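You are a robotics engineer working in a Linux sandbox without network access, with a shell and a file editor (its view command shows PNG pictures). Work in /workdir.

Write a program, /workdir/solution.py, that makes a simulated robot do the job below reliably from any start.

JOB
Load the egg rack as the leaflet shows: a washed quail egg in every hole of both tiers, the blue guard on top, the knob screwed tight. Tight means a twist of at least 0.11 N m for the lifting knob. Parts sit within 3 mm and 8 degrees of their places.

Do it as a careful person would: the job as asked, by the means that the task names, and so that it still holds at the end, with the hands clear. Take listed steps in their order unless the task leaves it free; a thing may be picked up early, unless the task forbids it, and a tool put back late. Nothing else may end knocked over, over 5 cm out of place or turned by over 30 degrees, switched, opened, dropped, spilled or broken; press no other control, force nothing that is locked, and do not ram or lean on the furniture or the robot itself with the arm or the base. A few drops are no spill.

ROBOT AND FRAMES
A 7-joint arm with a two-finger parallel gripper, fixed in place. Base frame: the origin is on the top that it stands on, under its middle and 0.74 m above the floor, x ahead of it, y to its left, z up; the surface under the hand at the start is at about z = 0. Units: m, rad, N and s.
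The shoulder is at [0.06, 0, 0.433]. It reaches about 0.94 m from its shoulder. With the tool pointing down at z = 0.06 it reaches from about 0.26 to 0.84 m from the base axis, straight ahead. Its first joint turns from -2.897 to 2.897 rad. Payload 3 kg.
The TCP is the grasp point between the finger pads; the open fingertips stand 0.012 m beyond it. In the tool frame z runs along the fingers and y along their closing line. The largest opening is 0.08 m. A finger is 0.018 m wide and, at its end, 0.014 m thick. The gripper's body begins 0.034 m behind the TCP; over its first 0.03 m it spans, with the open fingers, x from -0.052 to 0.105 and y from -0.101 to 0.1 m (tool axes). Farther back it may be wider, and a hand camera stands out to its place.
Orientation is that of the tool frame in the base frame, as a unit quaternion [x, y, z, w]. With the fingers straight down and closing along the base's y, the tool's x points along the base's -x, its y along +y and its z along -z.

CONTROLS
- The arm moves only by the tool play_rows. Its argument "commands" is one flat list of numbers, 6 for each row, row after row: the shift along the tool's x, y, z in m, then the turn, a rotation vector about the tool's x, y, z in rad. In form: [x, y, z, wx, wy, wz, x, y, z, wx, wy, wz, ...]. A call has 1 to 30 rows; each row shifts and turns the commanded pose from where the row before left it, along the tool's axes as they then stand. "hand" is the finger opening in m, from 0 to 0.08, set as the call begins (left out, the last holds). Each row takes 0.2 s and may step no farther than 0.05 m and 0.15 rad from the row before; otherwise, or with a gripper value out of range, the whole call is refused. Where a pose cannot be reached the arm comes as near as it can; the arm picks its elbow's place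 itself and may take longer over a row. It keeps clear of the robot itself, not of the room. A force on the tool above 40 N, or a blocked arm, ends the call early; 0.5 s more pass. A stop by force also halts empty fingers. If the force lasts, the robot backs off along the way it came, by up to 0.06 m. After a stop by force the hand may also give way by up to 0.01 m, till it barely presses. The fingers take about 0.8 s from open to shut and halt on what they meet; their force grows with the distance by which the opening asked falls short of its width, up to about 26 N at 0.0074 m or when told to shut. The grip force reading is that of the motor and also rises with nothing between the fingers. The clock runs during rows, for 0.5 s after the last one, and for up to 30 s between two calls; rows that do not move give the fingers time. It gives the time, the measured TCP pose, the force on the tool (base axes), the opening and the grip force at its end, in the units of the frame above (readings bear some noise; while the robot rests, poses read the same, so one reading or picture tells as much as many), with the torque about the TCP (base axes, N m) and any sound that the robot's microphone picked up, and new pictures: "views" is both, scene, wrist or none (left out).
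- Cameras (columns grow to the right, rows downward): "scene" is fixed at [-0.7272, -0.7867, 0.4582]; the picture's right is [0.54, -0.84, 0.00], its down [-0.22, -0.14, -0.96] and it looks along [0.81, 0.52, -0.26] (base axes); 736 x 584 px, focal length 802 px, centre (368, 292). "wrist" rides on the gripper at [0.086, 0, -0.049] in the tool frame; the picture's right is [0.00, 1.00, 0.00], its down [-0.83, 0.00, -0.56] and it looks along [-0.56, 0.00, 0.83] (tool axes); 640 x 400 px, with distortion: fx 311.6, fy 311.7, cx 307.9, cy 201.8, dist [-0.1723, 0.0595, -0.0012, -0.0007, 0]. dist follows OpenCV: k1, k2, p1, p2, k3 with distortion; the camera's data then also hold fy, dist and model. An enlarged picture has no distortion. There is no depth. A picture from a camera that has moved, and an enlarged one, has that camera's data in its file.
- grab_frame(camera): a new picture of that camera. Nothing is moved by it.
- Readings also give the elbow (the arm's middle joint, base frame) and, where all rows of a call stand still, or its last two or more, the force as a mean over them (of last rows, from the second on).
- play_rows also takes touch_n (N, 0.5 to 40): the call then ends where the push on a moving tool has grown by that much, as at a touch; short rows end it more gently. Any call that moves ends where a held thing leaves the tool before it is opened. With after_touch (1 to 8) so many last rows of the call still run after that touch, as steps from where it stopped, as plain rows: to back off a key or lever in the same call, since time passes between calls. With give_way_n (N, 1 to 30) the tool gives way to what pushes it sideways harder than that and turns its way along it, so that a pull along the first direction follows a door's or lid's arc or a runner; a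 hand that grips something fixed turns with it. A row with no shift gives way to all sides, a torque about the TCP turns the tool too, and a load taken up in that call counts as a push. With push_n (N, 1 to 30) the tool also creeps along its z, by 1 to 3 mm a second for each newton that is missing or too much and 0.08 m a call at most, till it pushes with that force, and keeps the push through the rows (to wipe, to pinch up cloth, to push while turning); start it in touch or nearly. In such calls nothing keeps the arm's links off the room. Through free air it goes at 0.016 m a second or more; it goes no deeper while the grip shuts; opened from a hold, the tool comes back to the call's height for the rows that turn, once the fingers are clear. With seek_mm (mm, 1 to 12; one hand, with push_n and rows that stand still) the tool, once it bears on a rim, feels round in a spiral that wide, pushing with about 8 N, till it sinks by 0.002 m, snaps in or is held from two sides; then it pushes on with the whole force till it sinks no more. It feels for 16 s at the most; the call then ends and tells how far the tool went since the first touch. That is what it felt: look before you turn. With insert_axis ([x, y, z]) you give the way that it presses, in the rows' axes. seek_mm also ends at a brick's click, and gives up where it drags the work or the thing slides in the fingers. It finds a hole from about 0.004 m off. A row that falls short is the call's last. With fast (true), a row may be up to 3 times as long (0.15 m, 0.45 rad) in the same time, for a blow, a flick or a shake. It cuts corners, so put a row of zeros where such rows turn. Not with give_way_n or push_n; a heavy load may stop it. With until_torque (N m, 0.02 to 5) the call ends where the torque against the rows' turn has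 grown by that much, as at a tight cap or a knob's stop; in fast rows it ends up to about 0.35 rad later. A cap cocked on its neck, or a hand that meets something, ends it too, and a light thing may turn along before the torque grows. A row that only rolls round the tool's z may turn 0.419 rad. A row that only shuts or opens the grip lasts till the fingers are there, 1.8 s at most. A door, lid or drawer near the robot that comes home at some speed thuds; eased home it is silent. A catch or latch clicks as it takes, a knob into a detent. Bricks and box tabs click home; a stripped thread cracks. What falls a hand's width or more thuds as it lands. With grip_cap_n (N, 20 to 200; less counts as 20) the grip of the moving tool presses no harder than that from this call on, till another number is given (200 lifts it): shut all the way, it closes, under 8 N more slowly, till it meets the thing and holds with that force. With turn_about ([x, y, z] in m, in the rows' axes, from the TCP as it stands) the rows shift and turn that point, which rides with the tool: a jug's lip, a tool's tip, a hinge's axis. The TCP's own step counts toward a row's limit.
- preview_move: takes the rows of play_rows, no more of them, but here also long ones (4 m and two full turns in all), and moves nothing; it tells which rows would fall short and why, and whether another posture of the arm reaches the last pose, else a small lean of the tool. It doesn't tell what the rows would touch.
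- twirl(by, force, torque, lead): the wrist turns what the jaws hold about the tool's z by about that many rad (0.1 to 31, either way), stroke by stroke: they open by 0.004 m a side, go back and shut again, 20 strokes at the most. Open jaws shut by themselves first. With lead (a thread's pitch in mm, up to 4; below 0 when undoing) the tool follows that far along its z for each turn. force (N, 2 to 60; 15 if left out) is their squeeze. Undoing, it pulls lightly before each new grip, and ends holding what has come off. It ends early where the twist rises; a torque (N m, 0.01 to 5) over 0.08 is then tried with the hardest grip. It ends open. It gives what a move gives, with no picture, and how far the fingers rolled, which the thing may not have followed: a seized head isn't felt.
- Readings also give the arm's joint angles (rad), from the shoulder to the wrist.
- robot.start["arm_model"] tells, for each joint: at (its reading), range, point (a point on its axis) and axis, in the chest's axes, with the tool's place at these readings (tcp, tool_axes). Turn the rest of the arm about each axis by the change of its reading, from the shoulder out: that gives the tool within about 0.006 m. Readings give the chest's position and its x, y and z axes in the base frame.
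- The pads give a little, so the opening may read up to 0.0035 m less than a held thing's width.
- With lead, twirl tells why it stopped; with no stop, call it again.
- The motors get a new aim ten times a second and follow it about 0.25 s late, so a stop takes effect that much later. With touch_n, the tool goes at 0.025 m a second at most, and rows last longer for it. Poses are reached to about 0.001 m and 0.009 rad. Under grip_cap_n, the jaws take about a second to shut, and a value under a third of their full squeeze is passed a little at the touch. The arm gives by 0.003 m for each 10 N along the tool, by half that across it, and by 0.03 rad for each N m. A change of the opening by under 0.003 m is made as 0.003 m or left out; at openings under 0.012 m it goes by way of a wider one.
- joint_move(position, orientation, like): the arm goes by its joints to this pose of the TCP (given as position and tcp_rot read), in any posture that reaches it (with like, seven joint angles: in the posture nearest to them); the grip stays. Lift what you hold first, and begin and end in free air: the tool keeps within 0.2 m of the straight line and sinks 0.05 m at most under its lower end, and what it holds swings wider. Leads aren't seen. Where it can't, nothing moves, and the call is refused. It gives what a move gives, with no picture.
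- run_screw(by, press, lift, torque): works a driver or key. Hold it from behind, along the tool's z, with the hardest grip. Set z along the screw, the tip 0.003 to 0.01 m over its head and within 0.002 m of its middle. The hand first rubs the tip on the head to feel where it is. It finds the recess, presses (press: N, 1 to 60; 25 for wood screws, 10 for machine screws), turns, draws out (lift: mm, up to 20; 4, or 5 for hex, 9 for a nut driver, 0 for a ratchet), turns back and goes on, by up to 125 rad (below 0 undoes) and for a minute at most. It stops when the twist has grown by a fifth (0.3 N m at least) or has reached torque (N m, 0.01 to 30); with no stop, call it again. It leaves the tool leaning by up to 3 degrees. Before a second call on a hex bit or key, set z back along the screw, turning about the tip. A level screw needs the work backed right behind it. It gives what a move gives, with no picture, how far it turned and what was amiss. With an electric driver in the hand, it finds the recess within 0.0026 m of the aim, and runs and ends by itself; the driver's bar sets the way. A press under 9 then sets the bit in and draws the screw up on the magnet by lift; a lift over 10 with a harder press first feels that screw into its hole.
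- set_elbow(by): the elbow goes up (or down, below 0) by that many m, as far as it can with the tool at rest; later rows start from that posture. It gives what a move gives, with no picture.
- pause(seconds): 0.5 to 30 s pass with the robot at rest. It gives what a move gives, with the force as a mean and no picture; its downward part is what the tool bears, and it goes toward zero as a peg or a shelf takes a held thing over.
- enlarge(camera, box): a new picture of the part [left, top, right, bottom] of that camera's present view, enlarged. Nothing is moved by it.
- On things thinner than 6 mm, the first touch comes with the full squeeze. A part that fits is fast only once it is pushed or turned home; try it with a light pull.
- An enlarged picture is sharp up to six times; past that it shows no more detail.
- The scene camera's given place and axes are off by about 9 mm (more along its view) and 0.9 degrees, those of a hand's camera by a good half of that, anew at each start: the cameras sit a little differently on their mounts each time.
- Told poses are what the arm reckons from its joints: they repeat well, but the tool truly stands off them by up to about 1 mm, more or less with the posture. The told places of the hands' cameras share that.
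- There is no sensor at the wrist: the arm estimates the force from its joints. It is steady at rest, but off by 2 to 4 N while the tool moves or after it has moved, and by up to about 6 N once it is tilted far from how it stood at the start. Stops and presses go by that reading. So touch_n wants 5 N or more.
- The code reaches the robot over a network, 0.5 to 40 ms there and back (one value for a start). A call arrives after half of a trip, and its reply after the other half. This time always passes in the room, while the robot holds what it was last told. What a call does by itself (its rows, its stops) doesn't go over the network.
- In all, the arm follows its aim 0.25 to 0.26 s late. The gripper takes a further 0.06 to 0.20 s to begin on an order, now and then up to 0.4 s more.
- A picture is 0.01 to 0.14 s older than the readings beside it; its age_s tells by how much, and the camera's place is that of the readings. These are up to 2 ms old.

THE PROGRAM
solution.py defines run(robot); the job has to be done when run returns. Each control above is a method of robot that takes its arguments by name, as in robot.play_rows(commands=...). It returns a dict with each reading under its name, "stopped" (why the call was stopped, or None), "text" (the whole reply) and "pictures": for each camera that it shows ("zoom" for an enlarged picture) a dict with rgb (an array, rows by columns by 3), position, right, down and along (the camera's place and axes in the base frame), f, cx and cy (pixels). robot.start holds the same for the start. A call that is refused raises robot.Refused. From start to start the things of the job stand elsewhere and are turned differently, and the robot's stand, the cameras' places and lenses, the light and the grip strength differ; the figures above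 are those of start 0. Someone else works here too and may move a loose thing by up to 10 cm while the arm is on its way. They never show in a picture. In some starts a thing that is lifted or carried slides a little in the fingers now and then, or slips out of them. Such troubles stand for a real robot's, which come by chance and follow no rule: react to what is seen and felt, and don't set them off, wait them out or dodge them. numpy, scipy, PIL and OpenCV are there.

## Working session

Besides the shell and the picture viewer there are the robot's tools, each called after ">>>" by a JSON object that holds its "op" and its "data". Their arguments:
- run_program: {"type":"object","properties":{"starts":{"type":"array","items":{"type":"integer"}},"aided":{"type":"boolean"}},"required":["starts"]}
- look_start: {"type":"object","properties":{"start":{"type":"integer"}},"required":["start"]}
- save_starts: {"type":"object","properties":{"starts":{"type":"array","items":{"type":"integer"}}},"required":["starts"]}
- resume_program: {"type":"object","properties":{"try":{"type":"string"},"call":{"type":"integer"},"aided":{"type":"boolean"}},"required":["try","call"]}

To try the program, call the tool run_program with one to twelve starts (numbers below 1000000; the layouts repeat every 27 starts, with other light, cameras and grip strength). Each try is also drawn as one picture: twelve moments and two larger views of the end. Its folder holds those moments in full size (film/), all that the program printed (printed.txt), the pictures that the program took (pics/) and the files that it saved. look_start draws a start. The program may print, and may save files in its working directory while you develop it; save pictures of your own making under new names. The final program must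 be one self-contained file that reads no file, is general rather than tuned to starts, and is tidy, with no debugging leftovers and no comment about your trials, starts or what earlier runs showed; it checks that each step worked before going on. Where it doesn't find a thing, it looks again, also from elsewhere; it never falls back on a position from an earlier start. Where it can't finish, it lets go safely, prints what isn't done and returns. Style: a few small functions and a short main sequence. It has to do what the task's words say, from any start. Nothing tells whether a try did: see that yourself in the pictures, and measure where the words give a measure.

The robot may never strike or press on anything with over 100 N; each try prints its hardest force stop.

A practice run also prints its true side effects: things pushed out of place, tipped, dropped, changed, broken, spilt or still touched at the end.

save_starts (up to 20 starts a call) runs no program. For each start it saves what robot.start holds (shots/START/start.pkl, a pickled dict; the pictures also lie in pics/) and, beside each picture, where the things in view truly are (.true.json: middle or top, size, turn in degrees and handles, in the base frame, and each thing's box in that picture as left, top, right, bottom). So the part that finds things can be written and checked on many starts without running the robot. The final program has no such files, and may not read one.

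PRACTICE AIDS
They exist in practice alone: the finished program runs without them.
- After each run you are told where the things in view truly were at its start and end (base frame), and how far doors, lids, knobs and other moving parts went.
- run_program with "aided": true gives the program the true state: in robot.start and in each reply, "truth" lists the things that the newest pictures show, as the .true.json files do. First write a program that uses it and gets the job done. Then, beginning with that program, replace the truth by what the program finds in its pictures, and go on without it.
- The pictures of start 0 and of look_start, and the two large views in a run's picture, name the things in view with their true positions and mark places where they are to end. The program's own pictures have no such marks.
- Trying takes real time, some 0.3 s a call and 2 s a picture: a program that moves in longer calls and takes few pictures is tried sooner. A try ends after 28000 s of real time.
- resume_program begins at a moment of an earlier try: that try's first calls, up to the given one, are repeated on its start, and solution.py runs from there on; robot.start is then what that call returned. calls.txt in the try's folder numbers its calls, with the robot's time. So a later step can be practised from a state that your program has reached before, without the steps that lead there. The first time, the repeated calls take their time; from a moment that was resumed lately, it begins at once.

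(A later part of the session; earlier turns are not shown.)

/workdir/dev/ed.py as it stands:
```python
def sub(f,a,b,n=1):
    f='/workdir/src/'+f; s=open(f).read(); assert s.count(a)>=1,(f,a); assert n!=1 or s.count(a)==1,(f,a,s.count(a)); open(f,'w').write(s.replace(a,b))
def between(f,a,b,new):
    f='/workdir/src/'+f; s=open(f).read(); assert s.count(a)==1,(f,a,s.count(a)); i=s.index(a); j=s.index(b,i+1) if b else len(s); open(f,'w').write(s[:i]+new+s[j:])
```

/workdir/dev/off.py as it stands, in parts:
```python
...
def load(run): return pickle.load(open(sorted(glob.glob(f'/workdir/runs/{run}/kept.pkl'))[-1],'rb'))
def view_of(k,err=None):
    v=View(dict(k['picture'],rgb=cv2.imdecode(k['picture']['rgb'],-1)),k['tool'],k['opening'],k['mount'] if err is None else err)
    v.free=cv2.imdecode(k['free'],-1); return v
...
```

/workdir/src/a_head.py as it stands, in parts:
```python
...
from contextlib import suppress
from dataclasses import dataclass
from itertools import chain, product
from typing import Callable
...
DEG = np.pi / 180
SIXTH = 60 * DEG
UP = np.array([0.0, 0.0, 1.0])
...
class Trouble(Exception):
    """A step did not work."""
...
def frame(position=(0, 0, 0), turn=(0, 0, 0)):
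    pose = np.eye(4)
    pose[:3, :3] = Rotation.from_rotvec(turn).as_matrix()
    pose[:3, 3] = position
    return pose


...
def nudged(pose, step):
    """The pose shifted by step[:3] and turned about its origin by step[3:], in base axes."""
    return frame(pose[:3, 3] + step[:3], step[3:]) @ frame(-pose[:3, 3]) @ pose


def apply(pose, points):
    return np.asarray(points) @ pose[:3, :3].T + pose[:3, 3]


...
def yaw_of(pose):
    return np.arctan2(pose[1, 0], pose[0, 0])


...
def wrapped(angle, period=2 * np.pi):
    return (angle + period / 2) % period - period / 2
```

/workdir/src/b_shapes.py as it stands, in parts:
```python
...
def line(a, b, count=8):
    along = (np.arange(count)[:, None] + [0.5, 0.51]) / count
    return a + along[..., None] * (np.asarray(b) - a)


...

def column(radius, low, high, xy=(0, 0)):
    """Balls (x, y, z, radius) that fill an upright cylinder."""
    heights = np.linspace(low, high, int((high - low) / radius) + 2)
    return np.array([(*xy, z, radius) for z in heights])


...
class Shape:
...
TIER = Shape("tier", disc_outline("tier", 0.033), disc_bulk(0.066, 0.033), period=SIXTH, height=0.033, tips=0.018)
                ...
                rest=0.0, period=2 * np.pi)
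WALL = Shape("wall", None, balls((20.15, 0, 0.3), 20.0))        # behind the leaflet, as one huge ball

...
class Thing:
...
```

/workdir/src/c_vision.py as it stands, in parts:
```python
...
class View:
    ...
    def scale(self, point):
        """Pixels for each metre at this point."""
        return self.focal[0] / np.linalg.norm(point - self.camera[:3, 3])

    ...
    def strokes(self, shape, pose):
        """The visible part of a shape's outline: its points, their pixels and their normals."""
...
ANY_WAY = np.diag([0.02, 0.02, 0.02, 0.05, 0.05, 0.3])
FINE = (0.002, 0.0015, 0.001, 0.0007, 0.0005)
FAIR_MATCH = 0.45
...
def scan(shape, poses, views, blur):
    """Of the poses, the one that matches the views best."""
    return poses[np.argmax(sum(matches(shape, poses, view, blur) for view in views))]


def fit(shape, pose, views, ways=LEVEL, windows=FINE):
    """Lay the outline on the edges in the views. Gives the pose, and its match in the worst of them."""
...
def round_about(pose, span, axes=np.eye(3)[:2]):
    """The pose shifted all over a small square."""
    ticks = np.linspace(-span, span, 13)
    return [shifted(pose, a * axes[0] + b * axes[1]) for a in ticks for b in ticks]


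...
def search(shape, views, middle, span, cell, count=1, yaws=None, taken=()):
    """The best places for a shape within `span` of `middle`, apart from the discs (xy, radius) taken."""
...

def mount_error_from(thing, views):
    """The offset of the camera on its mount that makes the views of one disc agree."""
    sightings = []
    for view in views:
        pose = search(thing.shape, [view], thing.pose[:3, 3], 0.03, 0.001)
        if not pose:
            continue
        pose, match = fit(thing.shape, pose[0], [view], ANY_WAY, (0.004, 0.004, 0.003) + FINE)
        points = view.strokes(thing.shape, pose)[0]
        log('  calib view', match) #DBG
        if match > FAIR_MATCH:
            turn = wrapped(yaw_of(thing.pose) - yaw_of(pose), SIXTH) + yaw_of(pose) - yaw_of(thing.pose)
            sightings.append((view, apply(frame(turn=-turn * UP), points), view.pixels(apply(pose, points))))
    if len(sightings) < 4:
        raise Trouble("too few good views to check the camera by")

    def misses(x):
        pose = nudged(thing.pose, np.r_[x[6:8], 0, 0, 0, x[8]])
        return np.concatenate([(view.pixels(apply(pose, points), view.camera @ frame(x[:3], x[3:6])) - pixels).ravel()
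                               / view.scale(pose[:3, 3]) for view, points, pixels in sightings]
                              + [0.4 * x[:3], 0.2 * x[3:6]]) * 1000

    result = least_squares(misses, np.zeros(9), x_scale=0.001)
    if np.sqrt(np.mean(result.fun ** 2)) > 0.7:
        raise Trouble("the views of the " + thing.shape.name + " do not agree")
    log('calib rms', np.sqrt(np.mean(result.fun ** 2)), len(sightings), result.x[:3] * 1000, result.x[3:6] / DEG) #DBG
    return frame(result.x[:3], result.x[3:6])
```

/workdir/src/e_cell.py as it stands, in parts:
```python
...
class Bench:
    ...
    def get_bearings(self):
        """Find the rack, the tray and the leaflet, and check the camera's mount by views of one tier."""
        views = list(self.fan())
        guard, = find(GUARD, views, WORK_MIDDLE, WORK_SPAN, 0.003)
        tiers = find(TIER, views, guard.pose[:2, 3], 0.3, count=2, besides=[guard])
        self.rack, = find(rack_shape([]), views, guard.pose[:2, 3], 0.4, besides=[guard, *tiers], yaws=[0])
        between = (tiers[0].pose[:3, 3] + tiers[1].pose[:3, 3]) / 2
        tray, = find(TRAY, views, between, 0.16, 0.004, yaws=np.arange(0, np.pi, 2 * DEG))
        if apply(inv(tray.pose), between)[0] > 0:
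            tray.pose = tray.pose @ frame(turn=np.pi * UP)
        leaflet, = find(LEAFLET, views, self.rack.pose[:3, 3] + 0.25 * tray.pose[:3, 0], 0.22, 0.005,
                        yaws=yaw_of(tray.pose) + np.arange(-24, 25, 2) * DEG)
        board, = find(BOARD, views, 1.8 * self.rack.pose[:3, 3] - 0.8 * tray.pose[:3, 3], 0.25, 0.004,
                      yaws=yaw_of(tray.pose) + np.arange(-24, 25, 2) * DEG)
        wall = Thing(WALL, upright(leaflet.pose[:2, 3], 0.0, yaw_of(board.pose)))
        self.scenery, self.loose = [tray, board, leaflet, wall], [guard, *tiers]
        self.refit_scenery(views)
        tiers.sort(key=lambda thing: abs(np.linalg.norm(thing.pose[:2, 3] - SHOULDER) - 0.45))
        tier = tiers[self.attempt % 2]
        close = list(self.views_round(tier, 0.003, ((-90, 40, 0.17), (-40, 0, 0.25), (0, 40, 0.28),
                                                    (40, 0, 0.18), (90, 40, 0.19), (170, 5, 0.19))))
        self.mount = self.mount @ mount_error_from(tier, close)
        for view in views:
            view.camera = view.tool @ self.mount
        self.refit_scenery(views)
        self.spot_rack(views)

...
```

View /workdir/v/a.png

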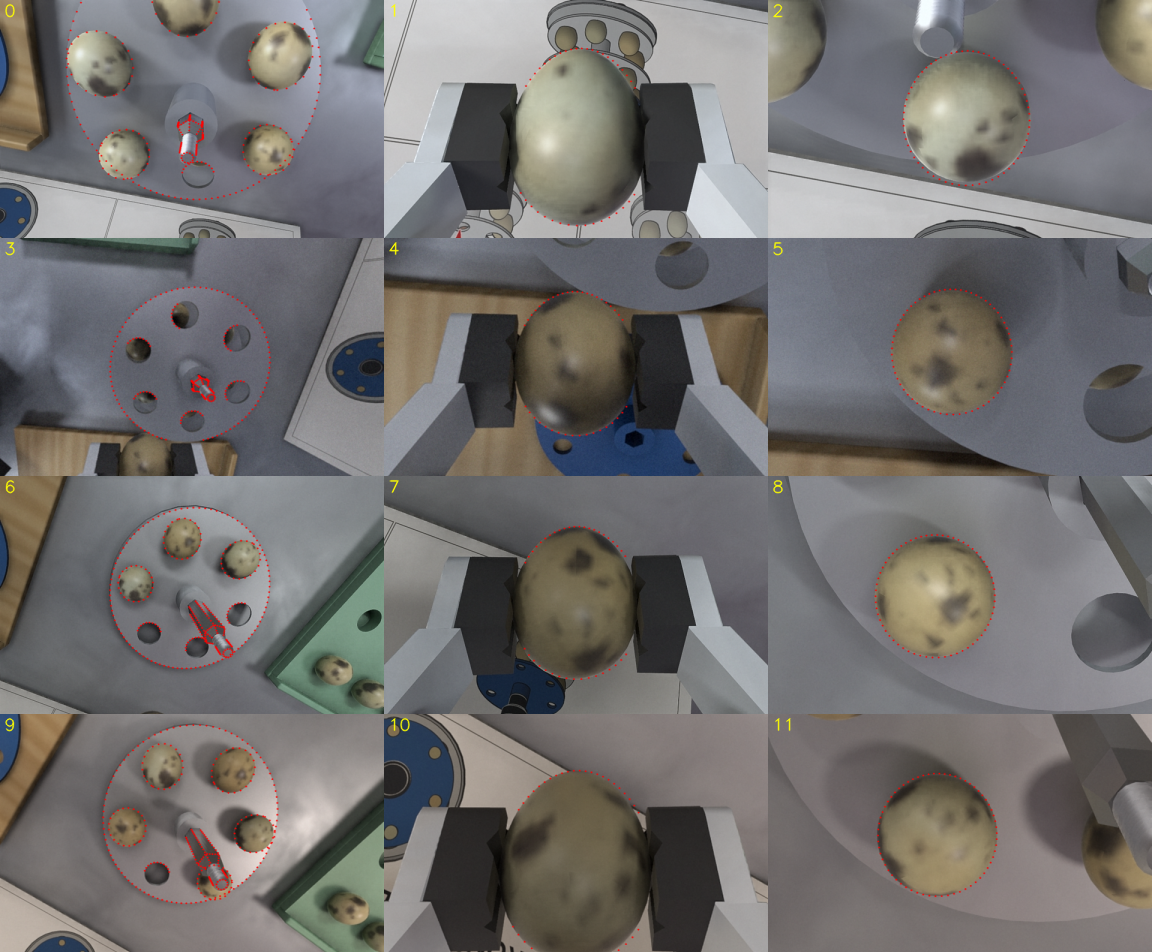

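```bash
cd /workdir; cat > /tmp/e4.py <<'E'
exec(open('/workdir/dev/ed.py').read())
A,B,C,D,E_,F='a_head.py','b_shapes.py','c_vision.py','d_arm.py','e_cell.py','f_job.py'
sub(B,'''def column(radius''','''def pads_outline(eye):
    """The tip, the outer side and the back of each dark pad of the wide open hand, in the tool frame."""
    pad = np.vstack([line((0.0091, 0.041, 0.0096), (0.0091, 0.048, 0.0096), 8),
                     line((0.0091, 0.0492, -0.0045), (0.0091, 0.0492, 0.0085), 12),
                     line((0.0071, 0.048, -0.0056), (-0.0069, 0.048, -0.0056), 10)])
    return np.vstack([pad, pad * [1, -1, 1]])


def column(radius''')
sub(B,"    return a + along[..., None] * (np.asarray(b) - a)","    return a + along[..., None] * np.subtract(b, a)")
sub(B,'''WALL = Shape(''','''PADS = Shape("pads", pads_outline, None, period=np.pi)
WALL = Shape(''')
between(C,"def mount_error_from(",None,'''def sight_pads(view, error):
    """The points of the pads' outline and their pixels, in a view whose camera is off by about this error."""
    view = copy(view)
    view.free, view.camera = np.ones_like(view.free), view.camera @ error
    guess = scan(PADS, round_about(view.tool, 0.003, view.camera[:3, :2].T), [view], 0.0005)
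    pose, match = fit(PADS, guess, [view], ANY_WAY * [1, 1, 1, 0.1, 0.1, 0.03], FINE[1:])
    points = view.strokes(PADS, pose)[0][:None if match > 0.7 else 0]
    return apply(view.tool, points), view.pixels(apply(pose, points))


def mount_error_from(disc, views, wide_views):
    """The offset of the camera on its mount that makes the views of one disc agree, and shows the pads aright."""
    sightings, pads = [], []
    for view in views:
        for pose in search(disc.shape, [view], disc.pose[:3, 3], 0.03, 0.001):
            pose, match = fit(disc.shape, pose, [view], ANY_WAY, (0.004, 0.004, 0.003) + FINE)
            points = view.strokes(disc.shape, pose)[0]
            log('  calib view', match) #DBG
            if match > FAIR_MATCH:
                turn = wrapped(yaw_of(disc.pose) - yaw_of(pose), SIXTH) + yaw_of(pose) - yaw_of(disc.pose)
                sightings.append((view, apply(frame(turn=-turn * UP), points), view.pixels(apply(pose, points))))
    if len(sightings) < 4:
        raise Trouble("too few good views to check the camera by")

    def misses(x):
        pose = nudged(disc.pose, np.r_[x[6:8], 0, 0, 0, x[8]])
        seen = [(view, apply(pose, points), pixels, 1) for view, points, pixels in sightings] + pads
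        return np.concatenate([(view.pixels(points, view.camera @ frame(x[:3], x[3:6])) - pixels).ravel()
                               * weight / view.scale(points[0]) for view, points, pixels, weight in seen]) * 1000

    first = least_squares(misses, np.zeros(9), x_scale=0.001)
    if np.sqrt(np.mean(first.fun ** 2)) > 0.7:
        raise Trouble("the views of the " + disc.shape.name + " do not agree")
    for view in wide_views:
        points, pixels = sight_pads(view, frame(first.x[:3], first.x[3:6]))
        pads += [(view, points, pixels, 4)] if len(points) else []
    x = least_squares(misses, first.x, x_scale=0.001).x
    log('calib rms', np.sqrt(np.mean(first.fun ** 2)), len(sightings), len(pads), np.sqrt(np.mean(misses(x) ** 2)), x[:3] * 1000, x[3:6] / DEG, 'change', (x - first.x)[:3] * 1000, (x - first.x)[3:6] / DEG) #DBG
    return frame(x[:3], x[3:6])


''')
sub(A,"from dataclasses import dataclass\n","from copy import copy\nfrom dataclasses import dataclass\n")
sub(E_,"mount_error_from(tier, close)","mount_error_from(tier, close, views)")
E
python3 /tmp/e4.py; cat > dev/recal.py <<'E'
exec(open('/workdir/dev/off.py').read())
C=pickle.load(open('/workdir/dev/calib.pkl','rb')); M={}
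def log(*a):
    if a[0]=='calib rms': print(name,' '.join(map(fmt,a[1:])))
for name,c in C.items():
    K=c['K']; n=len(K); close=[]
    while 'dist' not in K[n-1]['picture']: n-=1; close.insert(0,view_of(K[n]))
    wide=[view_of(k) for k in K[n-5:n]]
    v=close[0]; a=v.camera[:3,3]; P=np.mean([v.camera[:3,3]+v.camera[:3,2]*(0.013-v.camera[2,3])/v.camera[2,2] for v in close],0)
    tier=Thing(TIER,search(TIER,wide,P,0.05,0.002)[0])
    try: M[name]=K[0]['mount']@mount_error_from(tier,close,wide)
    except Trouble as e: print(name,e)
pickle.dump(M,open('/workdir/dev/mounts.pkl','wb'))
E
python3 dev/recal.py; awk '$1>=236 && $1<=345' runs/021_start42/log.txt | grep -E 'grasp|at gr|lowered|NOTE|TROUBLE|POST|sight rack|place ' | cut -c1-150
```

```text
014_start0 0.14 6 5 0.14 [0.81 3.53 2.31] [-0.21 -0.03 0.05] change [0.15 -0.03 -0.07] [-0.01 -0.03 0.09]
014_start1 0.28 6 5 0.27 [-1.55 5.90 -2.54] [-0.06 -0.61 0.06] change [0.55 0.18 0.36] [0.05 -0.12 0.18]
014_start6 0.20 6 5 0.20 [3.48 3.26 1.81] [-0.40 0.23 -0.13] change [0.23 -0.02 0.02] [-0.01 -0.06 0.14]
014_start7 the views of the tier do not agree
015_start0 0.15 6 5 0.17 [0.98 3.63 2.30] [-0.16 -0.10 0.09] change [-0.17 -0.54 0.04] [-0.12 0.04 -0.08]
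015_start10 0.12 6 5 0.14 [-5.15 0.23 -5.29] [0.20 0.03 0.48] change [0.25 -0.24 -0.22] [-0.05 -0.06 0.08]
015_start11 0.13 6 5 0.16 [-0.13 -0.26 6.70] [-0.44 -0.67 0.01] change [0.29 0.38 -0.16] [0.10 -0.07 0.08]
015_start3 0.14 6 5 0.18 [-0.68 0.85 -1.98] [-0.09 0.01 0.01] change [0.36 -0.02 0.50] [-0.00 -0.09 0.34]
015_start4 0.20 6 5 0.21 [3.82 4.88 5.69] [-0.50 0.05 0.36] change [-0.18 -0.46 0.15] [-0.11 0.04 0.16]
015_start9 0.15 6 5 0.15 [0.85 3.74 -0.37] [-0.21 -0.71 0.03] change [0.07 -0.21 0.06] [-0.05 -0.02 0.12]
018_start10 0.11 6 5 0.12 [-4.94 0.16 -5.29] [0.16 -0.06 0.51] change [0.10 -0.05 -0.18] [-0.01 -0.02 -0.07]
018_start12 0.10 6 5 0.13 [-0.73 -2.69 -8.73] [-0.11 0.23 -0.10] change [0.07 0.40 -0.14] [0.10 -0.02 -0.06]
018_start13 0.22 6 5 0.20 [-4.99 2.51 0.68] [0.03 -0.55 -0.14] change [-0.36 -0.04 -0.01] [-0.01 0.08 -0.05]
018_start15 0.11 6 5 0.13 [0.11 1.00 2.16] [-0.32 0.03 -0.36] change [-0.20 -0.09 0.01] [-0.02 0.05 0.06]
018_start16 0.10 6 5 0.13 [-2.54 -0.46 6.87] [-0.32 0.36 -0.14] change [0.09 -0.15 0.00] [-0.04 -0.02 -0.06]
018_start20 0.09 6 5 0.11 [3.81 -1.73 1.54] [-0.18 0.31 0.23] change [-0.20 -0.12 -0.06] [-0.03 0.05 0.00]
018_start22 0.12 6 5 0.15 [-2.56 4.73 -2.11] [0.48 0.03 0.09] change [0.24 -0.42 -0.28] [-0.11 -0.06 -0.12]
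018_start23 0.20 6 5 0.20 [-1.58 -1.16 -1.46] [-0.01 -0.11 0.45] change [0.47 -0.03 -0.08] [-0.00 -0.11 0.04]
021_start29 0.21 5 5 0.31 [1.76 5.27 0.50] [0.01 -0.63 0.27] change [-1.69 0.05 0.03] [-0.00 0.37 -0.31]
021_start32 0.10 6 5 0.13 [1.78 1.91 -6.06] [-0.08 -0.20 -0.20] change [0.51 -0.24 0.06] [-0.06 -0.13 0.17]
021_start35 0.14 6 5 0.19 [4.01 -2.88 8.68] [-0.18 -0.87 0.35] change [0.47 0.55 -0.16] [0.14 -0.11 0.17]
021_start41 0.09 6 5 0.12 [1.88 0.95 -5.01] [-0.11 0.29 -0.11] change [-0.12 0.10 0.09] [0.02 0.03 0.00]
021_start42 0.12 6 5 0.15 [-0.33 -3.42 -6.84] [-0.44 -0.55 -0.15] change [0.34 0.57 -0.09] [0.15 -0.08 0.19]
021_start44 0.11 6 5 0.12 [0.77 0.42 -6.41] [0.21 -0.32 -0.13] change [-0.14 0.09 0.04] [0.02 0.04 -0.08]
021_start45 0.16 6 5 0.20 [2.52 -0.58 3.02] [-0.09 -0.36 -0.01] change [0.80 0.04 -0.04] [0.01 -0.20 0.21]
021_start46 0.15 6 5 0.16 [-4.68 -1.29 -5.54] [0.27 0.08 0.61] change [-0.19 0.34 0.10] [0.08 0.04 -0.12]
021_start48 0.36 6 5 0.38 [-0.02 -0.29 -1.87] [0.44 0.38 0.27] change [1.40 0.90 -0.03] [0.23 -0.33 0.57]
021_start51 0.14 6 5 0.16 [-5.90 -3.62 -1.04] [-0.24 0.80 -0.10] change [-0.26 0.46 -0.08] [0.12 0.06 -0.10]
021_start52 0.39 6 5 0.37 [-0.33 4.75 4.75] [-0.24 -0.18 -0.02] change [-0.04 0.50 0.38] [0.12 0.02 -0.45]
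021_start53 0.12 6 5 0.14 [4.03 -0.85 1.68] [-0.08 -0.14 -0.19] change [-0.01 -0.08 -0.05] [-0.02 0.00 -0.04]
237 grasp egg 0.98 0.90 (455.2 150.7 13.0 y0.0 t0.0) yaw 20.00 lean 10.00 [0.36 0.43 0.00 2.45 0.00 0.44 0.01] offset 0
245   at grasp [-1.11 -0.69 -0.18] [-2.20 -1.40 1.50]
247 place 0.97 [-0.42 0.19 -0.15 2.70 -0.04 0.43 -0.19]
252 sight rack (344.1 -162.7 0.0 y-1.9 t0.0) match 0.78 moved 0.11 pic 49
257   lowered egg [-0.01 0.36 0.31] [-1.90 -1.60 1.80]
262 grasp egg 2.16 0.91 (368.0 -201.6 19.1 y-43.0 t7.1) yaw 40.00 lean 20.00 [-0.55 0.38 -0.02 2.52 -0.09 0.53 -0.45] offset 0
270   at grasp [-0.06 0.38 -0.33] [-0.90 -2.00 3.40]
272 TROUBLE the egg stood askew
275 place 0.59 [-0.52 0.23 -0.03 2.59 -0.20 0.66 -0.20]
280 sight rack (344.3 -162.5 0.0 y-0.6 t0.0) match 0.83 moved 0.21 pic 54
285   lowered egg [-0.18 0.50 0.11] [-3.20 -0.20 4.50]
290 grasp egg 0.91 0.78 (419.2 42.7 13.0 y0.0 t0.0) yaw 0.00 lean 10.00 [0.10 0.35 0.01 2.64 0.05 0.33 0.07] offset 0
298   at grasp [-0.68 -0.42 -0.08] [0.10 -0.90 3.00]
300 place 0.91 [-0.17 0.12 -0.19 2.82 -0.18 0.36 -0.37]
305 sight rack (344.2 -162.5 0.0 y-0.2 t0.0) match 0.69 moved 0.10 pic 58
310   lowered egg [0.62 -0.83 -0.50] [-1.50 -2.90 2.80]
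315 grasp egg 1.23 0.91 (367.6 -121.8 19.1 y10.0 t5.4) yaw 0.00 lean 20.00 [-0.30 0.36 -0.03 2.56 -0.16 0.60 -0.37] offset 0
323   at grasp [0.35 0.44 0.52] [0.10 -1.10 3.80]
325 TROUBLE the egg stood askew
328 place 0.66 [-0.29 0.16 -0.04 2.71 -0.28 0.60 -0.24]
333 sight rack (344.1 -162.2 0.0 y0.9 t0.0) match 0.72 moved 0.33 pic 63
338   lowered egg [-0.06 -0.14 -0.16] [-2.10 -2.40 2.20]
343 grasp egg 1.97 1.13 (367.4 -121.6 19.1 y14.9 t4.5) yaw 0.00 lean 20.00 [-0.27 0.30 -0.06 2.68 -0.30 0.41 -0.30] offset 0
```

```bash
cd /workdir && wc -l src/*.py && cat src/a_head.py src/b_shapes.py
```

```text
   83 src/a_head.py
  211 src/b_shapes.py
  252 src/c_vision.py
  252 src/d_arm.py
  259 src/e_cell.py
  357 src/f_job.py
   45 src/z_debug.py
 1459 total
"""Load the egg rack: tier, six eggs, spacer, tier, six eggs, guard, knob.

Lengths are in m, angles in rad, poses are 4x4 matrices. A thing's frame lies in
the middle of its underside, with z up.
"""
from collections import Counter
from contextlib import suppress
from copy import copy
from dataclasses import dataclass
from itertools import chain, product
from typing import Callable

import cv2
import numpy as np
from scipy.optimize import least_squares
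from scipy.spatial.distance import cdist
from scipy.spatial.transform import Rotation

DEG = np.pi / 180
SIXTH = 60 * DEG
UP = np.array([0.0, 0.0, 1.0])
inv = np.linalg.inv


class Trouble(Exception):
    """A step did not work."""


class Lost(Trouble):
    """A part is not where it was thought to be."""


# ---------------------------------------------------------------- geometry

def frame(position=(0, 0, 0), turn=(0, 0, 0)):
    pose = np.eye(4)
    pose[:3, :3] = Rotation.from_rotvec(turn).as_matrix()
    pose[:3, 3] = position
    return pose


def upright(xy, z, yaw=0.0):
    return frame((xy[0], xy[1], z), (0, 0, yaw))


def shifted(pose, shift):
    return frame(shift) @ pose


def nudged(pose, step):
    """The pose shifted by step[:3] and turned about its origin by step[3:], in base axes."""
    return frame(pose[:3, 3] + step[:3], step[3:]) @ frame(-pose[:3, 3]) @ pose


def apply(pose, points):
    return np.asarray(points) @ pose[:3, :3].T + pose[:3, 3]


def unit(vector):
    return vector / (np.linalg.norm(vector) + 1e-12)


def yaw_of(pose):
    return np.arctan2(pose[1, 0], pose[0, 0])


def tilt_of(pose):
    return np.arccos(min(1.0, abs(pose[2, 2])))


def apart(a, b):
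    """The distance between two poses, as seen from above."""
    return np.linalg.norm(a[:2, 3] - b[:2, 3])


def polar(radius, angle, z=0.0):
    return np.stack(np.broadcast_arrays(radius * np.cos(angle), radius * np.sin(angle), z), -1)


def wrapped(angle, period=2 * np.pi):
    return (angle + period / 2) % period - period / 2


# ---------------------------------------------------------------- the things
# An outline is an array of short strokes, (n, 2, 3), as seen from the point `eye`.

DISCS = {"tier": (0.066, 0.0105), "guard": (0.058, 0.006)}      # radius of the disc and of its holes
HOLE_CIRCLE = 0.046
HEX_CORNER, HEX_TOP, TAPER_TOP, STUD_RADIUS, STUD_TOP = 0.0058, 0.113, 0.119, 0.0029, 0.134
EGG_RADII, EGG_TAPER = np.array([0.0132, 0.0132, 0.0164]), 0.14        # it stands on its pointed end
EGG_MIDDLE = 0.017 * UP
TRAY_SIZE, BOARD_SIZE = np.array([(0.282, 0.308), (0.179, 0.220)])
TRAY_TOP, BOARD_TOP, EGG_ON_BOARD = 0.010, 0.022, 0.013
EGG_IN_TIER = -0.0050                   # an egg's lower end, from its tier's underside
LOWER_SEAT, SPACER_SEAT, UPPER_SEAT, GUARD_SEAT, KNOB_SEAT = 0.024, 0.057, 0.073, 0.106, 0.122


def line(a, b, count=8):
    along = (np.arange(count)[:, None] + [0.5, 0.51]) / count
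    return a + along[..., None] * np.subtract(b, a)


def polygon(corners, count=8):
    return np.vstack([line(a, b, count) for a, b in zip(corners, np.roll(corners, -1, 0))])


def circle(radius, z, count, eye=None, side=0, middle=(0, 0, 0)):
    """A level circle; side 1 keeps the half nearest to the eye, -1 the farther half."""
    ring = polar(radius, np.linspace(0, 2 * np.pi, count, False)[:, None] + [0, 0.01], z)
    if eye is not None:
        ring = ring[side * np.sum(ring[:, 0, :2] * (eye - middle - ring[:, 0])[:, :2], 1) >= 0]
    return ring + middle


def flanks(radius, low, high, eye, count=8):
    """The two sides of an upright cylinder, where the eye is far enough off its axis."""
    off = np.inf if eye is None else radius / np.hypot(*eye[:2])
    if off > 0.4:
        return np.zeros((0, 2, 3))
    angles = np.arctan2(eye[1], eye[0]) + np.arccos(off) * np.array([-1, 1])
    return np.vstack([line(polar(radius, a, low), polar(radius, a, high), count) for a in angles])


def disc_outline(name, height):
    radius, hole = DISCS[name]

    def outline(eye):
        corners = np.arange(6) * SIXTH
        return np.vstack([circle(radius, 0.003, 96, eye, -1), polygon(polar(0.0061, corners, height), 4)]
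                         + [circle(hole, 0.003, 24, eye, 1, m) for m in polar(HOLE_CIRCLE, corners)])
    return outline


def spacer_outline(eye):
    return np.vstack([circle(0.0115, 0.0155, 48, eye, -1), circle(0.0115, 0.0005, 48, eye, 1),
                      circle(0.0062, 0.0147, 32, eye, 1), flanks(0.0115, 0.001, 0.015, eye, 4)])


def knob_outline(eye):
    steep = eye[2] - 0.03 > 0.85 * np.hypot(*eye[:2])
    return np.vstack([circle(0.017, 0.027, 48, eye, -1) if steep else circle(0.014, 0.030, 48, eye, -1),
                      circle(0.014, 0.030, 16, eye, 1), circle(0.017, 0.0168, 48, eye, 1),
                      flanks(0.017, 0.017, 0.027, eye, 4)])


def on_shell(directions):
    """The points of an egg's shell that go with these points of a unit ball, from the egg's middle."""
    return directions * EGG_RADII * (1 + EGG_TAPER * directions[..., 2:] * [1, 1, 0])


def egg_outline(eye):
    ray = (eye - EGG_MIDDLE) / EGG_RADII
    distance = np.linalg.norm(ray)
    across = np.linalg.svd(ray[None])[2][1:]
    return on_shell(circle(np.sqrt(1 - distance ** -2), 0, 64)[..., :2] @ across + ray / distance ** 2) + EGG_MIDDLE


def post_outline(eye, low):
    """The stud, and the hexagonal post down to the height `low`."""
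    strokes = [circle(0.002, STUD_TOP, 12), flanks(STUD_RADIUS, 0.123, 0.132, eye, 10)]
    for corner in np.arange(6) * SIXTH if low < HEX_TOP else ():
        facing = polar(1, corner + SIXTH * np.array([-0.5, 0.5])) @ eye > HEX_CORNER
        shoulder = polar(HEX_CORNER, corner, HEX_TOP)
        if facing.any():
            strokes += [line(polar(HEX_CORNER, corner, low), shoulder, 12),
                        line(shoulder, polar(STUD_RADIUS, corner, TAPER_TOP), 4)]
        if facing[1]:
            strokes.append(line(shoulder, polar(HEX_CORNER, corner + SIXTH, HEX_TOP), 5))
    return np.vstack(strokes)


def rack_shape(parts):
    """The rack with these parts on it, whose poses are given in its own frame."""
    discs = [part for part in parts if part.shape in (TIER, GUARD)]
    level = discs[-1].pose[2, 3] if discs else 0.0
    eggs = [part.pose for part in parts if part.shape is EGG and part.pose[2, 3] > level - 0.01]
    bare = max([0.05] + [part.pose[2, 3] + part.shape.height + 0.002 for part in parts if part.shape is not EGG])

    def outline(eye):
        if discs:
            radius, hole = DISCS[discs[-1].shape.name]
            strokes = [circle(radius, level + 0.003, 96, eye, -1)]
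            strokes += [circle(hole, level + 0.003, 24, eye, 1, m) for m in polar(HOLE_CIRCLE, np.arange(6) * SIXTH)
                        if eye is not None and not any(np.linalg.norm(egg[:2, 3] - m[:2]) < 0.01 for egg in eggs)]
        else:
            strokes = [circle(0.0695, 0.011, 72, eye, -1), circle(0.0118, 0.0235, 16, eye, -1)]
        if eye is not None:
            strokes += [apply(egg, egg_outline(apply(inv(egg), eye))[::3]) for egg in eggs]
            strokes += [post_outline(eye, bare)] if bare < STUD_TOP else []
        return np.vstack(strokes)

    bulk = [column(0.0075, 0.02, 0.112), column(0.005, 0.117, 0.132)] + [part.bulk() for part in parts]
    return Shape("rack", outline, np.vstack(bulk), rest=0.0, period=SIXTH, width=0.011, tips=0.042)


def tray_shape(name, size, top, rim):
    """A flat tray or board with a rim along its +x side."""
    x, y = size / 2
    strokes = np.vstack([line((-x, side, top), (x - 0.008, side, top), 30) for side in (-y, y)]
                        + [line((edge, -y, z), (edge, y, z), 30) for edge, z in ((-x, top), (x, rim))])
    bulk = balls(line((x - 0.003, -y, rim - 0.004), (x - 0.003, y, rim - 0.004), 60)[:, 0], 0.0045)
    return Shape(name, lambda eye: strokes, bulk, rest=0.0, period=2 * np.pi)


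def on_leaflet(across, up):
    """A point of the leaflet, which leans back along +x."""
    return np.stack(np.broadcast_arrays(up * 0.5, across, up * 0.866), -1)


def leaflet_outline(eye):
    strokes = [line(on_leaflet(-0.21, s), on_leaflet(0.21, s), 40) for s in (0.001, 0.091, 0.297)]
    if eye is not None:
        strokes += [line(on_leaflet(y, 0), on_leaflet(y, 0.297), 20) for y in (-0.21, 0.21)]
    return np.vstack(strokes)


def pads_outline(eye):
    """The tip, the outer side and the back of each dark pad of the wide open hand, in the tool frame."""
    pad = np.vstack([line((0.0091, 0.041, 0.0096), (0.0091, 0.048, 0.0096), 8),
                     line((0.0091, 0.0492, -0.0045), (0.0091, 0.0492, 0.0085), 12),
                     line((0.0071, 0.048, -0.0056), (-0.0069, 0.048, -0.0056), 10)])
    return np.vstack([pad, pad * [1, -1, 1]])


def column(radius, low, high, xy=(0, 0)):
    """Balls (x, y, z, radius) that fill an upright cylinder."""
    heights = np.linspace(low, high, int((high - low) / radius) + 2)
    return np.array([(*xy, z, radius) for z in heights])


def balls(points, radius):
    points = np.reshape(points, (-1, 3))
    return np.c_[points, np.full(len(points), radius)]


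def disc_bulk(radius, height):
    return np.vstack([column(0.011, 0.008, height - 0.008),
                      balls(polar(radius - 0.002, np.arange(24) * 15 * DEG, 0.0015), 0.002),
                      balls(polar(radius * np.array([[0.4], [0.7]]), np.arange(12) * 30 * DEG, -0.001), 0.0)])


@dataclass(eq=False)
class Shape:
    name: str
    outline: Callable
    bulk: np.ndarray            # balls that the hand has to keep clear of
    rest: float = TRAY_TOP      # the height of its underside where it is kept
    period: float = 0.0         # it looks the same after this turn; 0 if it is round
    height: float = 0.0
    width: float = 0.022        # where it is gripped
    tips: float = 0.0           # how far above its underside the fingertips end
    blot: tuple = ()            # if found by colour: weights of log R, G, B; radius, height, least contrast

    @property
    def opening(self):
        return self.width + (0.006 if self is EGG else 0.012)


TIER = Shape("tier", disc_outline("tier", 0.033), disc_bulk(0.066, 0.033), period=SIXTH, height=0.033, tips=0.018)
GUARD = Shape("guard", disc_outline("guard", 0.016), disc_bulk(0.058, 0.016), period=SIXTH, height=0.016, tips=0.005)
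SPACER = Shape("spacer", spacer_outline, column(0.012, 0.007, 0.009), height=0.016, width=0.023, tips=0.003,
               blot=((1, -1, 0), 0.011, 0.010, 0.2))
KNOB = Shape("knob", knob_outline, column(0.018, 0.015, 0.018), height=0.030, width=0.034, tips=0.014,
             blot=((-0.5, -0.5, 0), 0.017, 0.021, 0.35))
EGG = Shape("egg", egg_outline, np.array([(0, 0, 0.0195, 0.0137), (0, 0, 0.011, 0.011)]),
            rest=EGG_ON_BOARD, height=0.034, width=0.027, tips=0.0108, blot=((1, -1, 0), 0.0135, 0.019, 0.1))
TRAY = tray_shape("tray", TRAY_SIZE, TRAY_TOP, 0.030)
BOARD = tray_shape("egg board", BOARD_SIZE, BOARD_TOP, 0.032)
LEAFLET = Shape("leaflet", leaflet_outline,
                balls(on_leaflet(*np.meshgrid(np.linspace(-0.21, 0.21, 15), np.linspace(0, 0.3, 11))), 0.025),
                rest=0.0, period=2 * np.pi)
PADS = Shape("pads", pads_outline, None, period=np.pi)
WALL = Shape("wall", None, balls((20.15, 0, 0.3), 20.0))        # behind the leaflet, as one huge ball


@dataclass(eq=False)
class Thing:
    shape: Shape
    pose: np.ndarray
    skin: tuple = ()            # an egg's speckles

    def bulk(self):
        return np.c_[apply(self.pose, self.shape.bulk[:, :3]), self.shape.bulk[:, 3]]


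def finger_boxes(opening):
    """Boxes (lower corner, upper corner) round the two fingers, in the tool frame."""
    near = opening / 2
    boxes = [((-0.009, near, -0.009), (0.009, near + 0.014, 0.012)),
             ((-0.010, near + 0.006, -0.016), (0.010, near + 0.020, -0.009)),
             ((-0.011, near + 0.010, -0.036), (0.011, near + 0.027, -0.016))]
    return np.sort([np.multiply(box, (1, side, 1)) for box in boxes for side in (1, -1)], axis=1)
```

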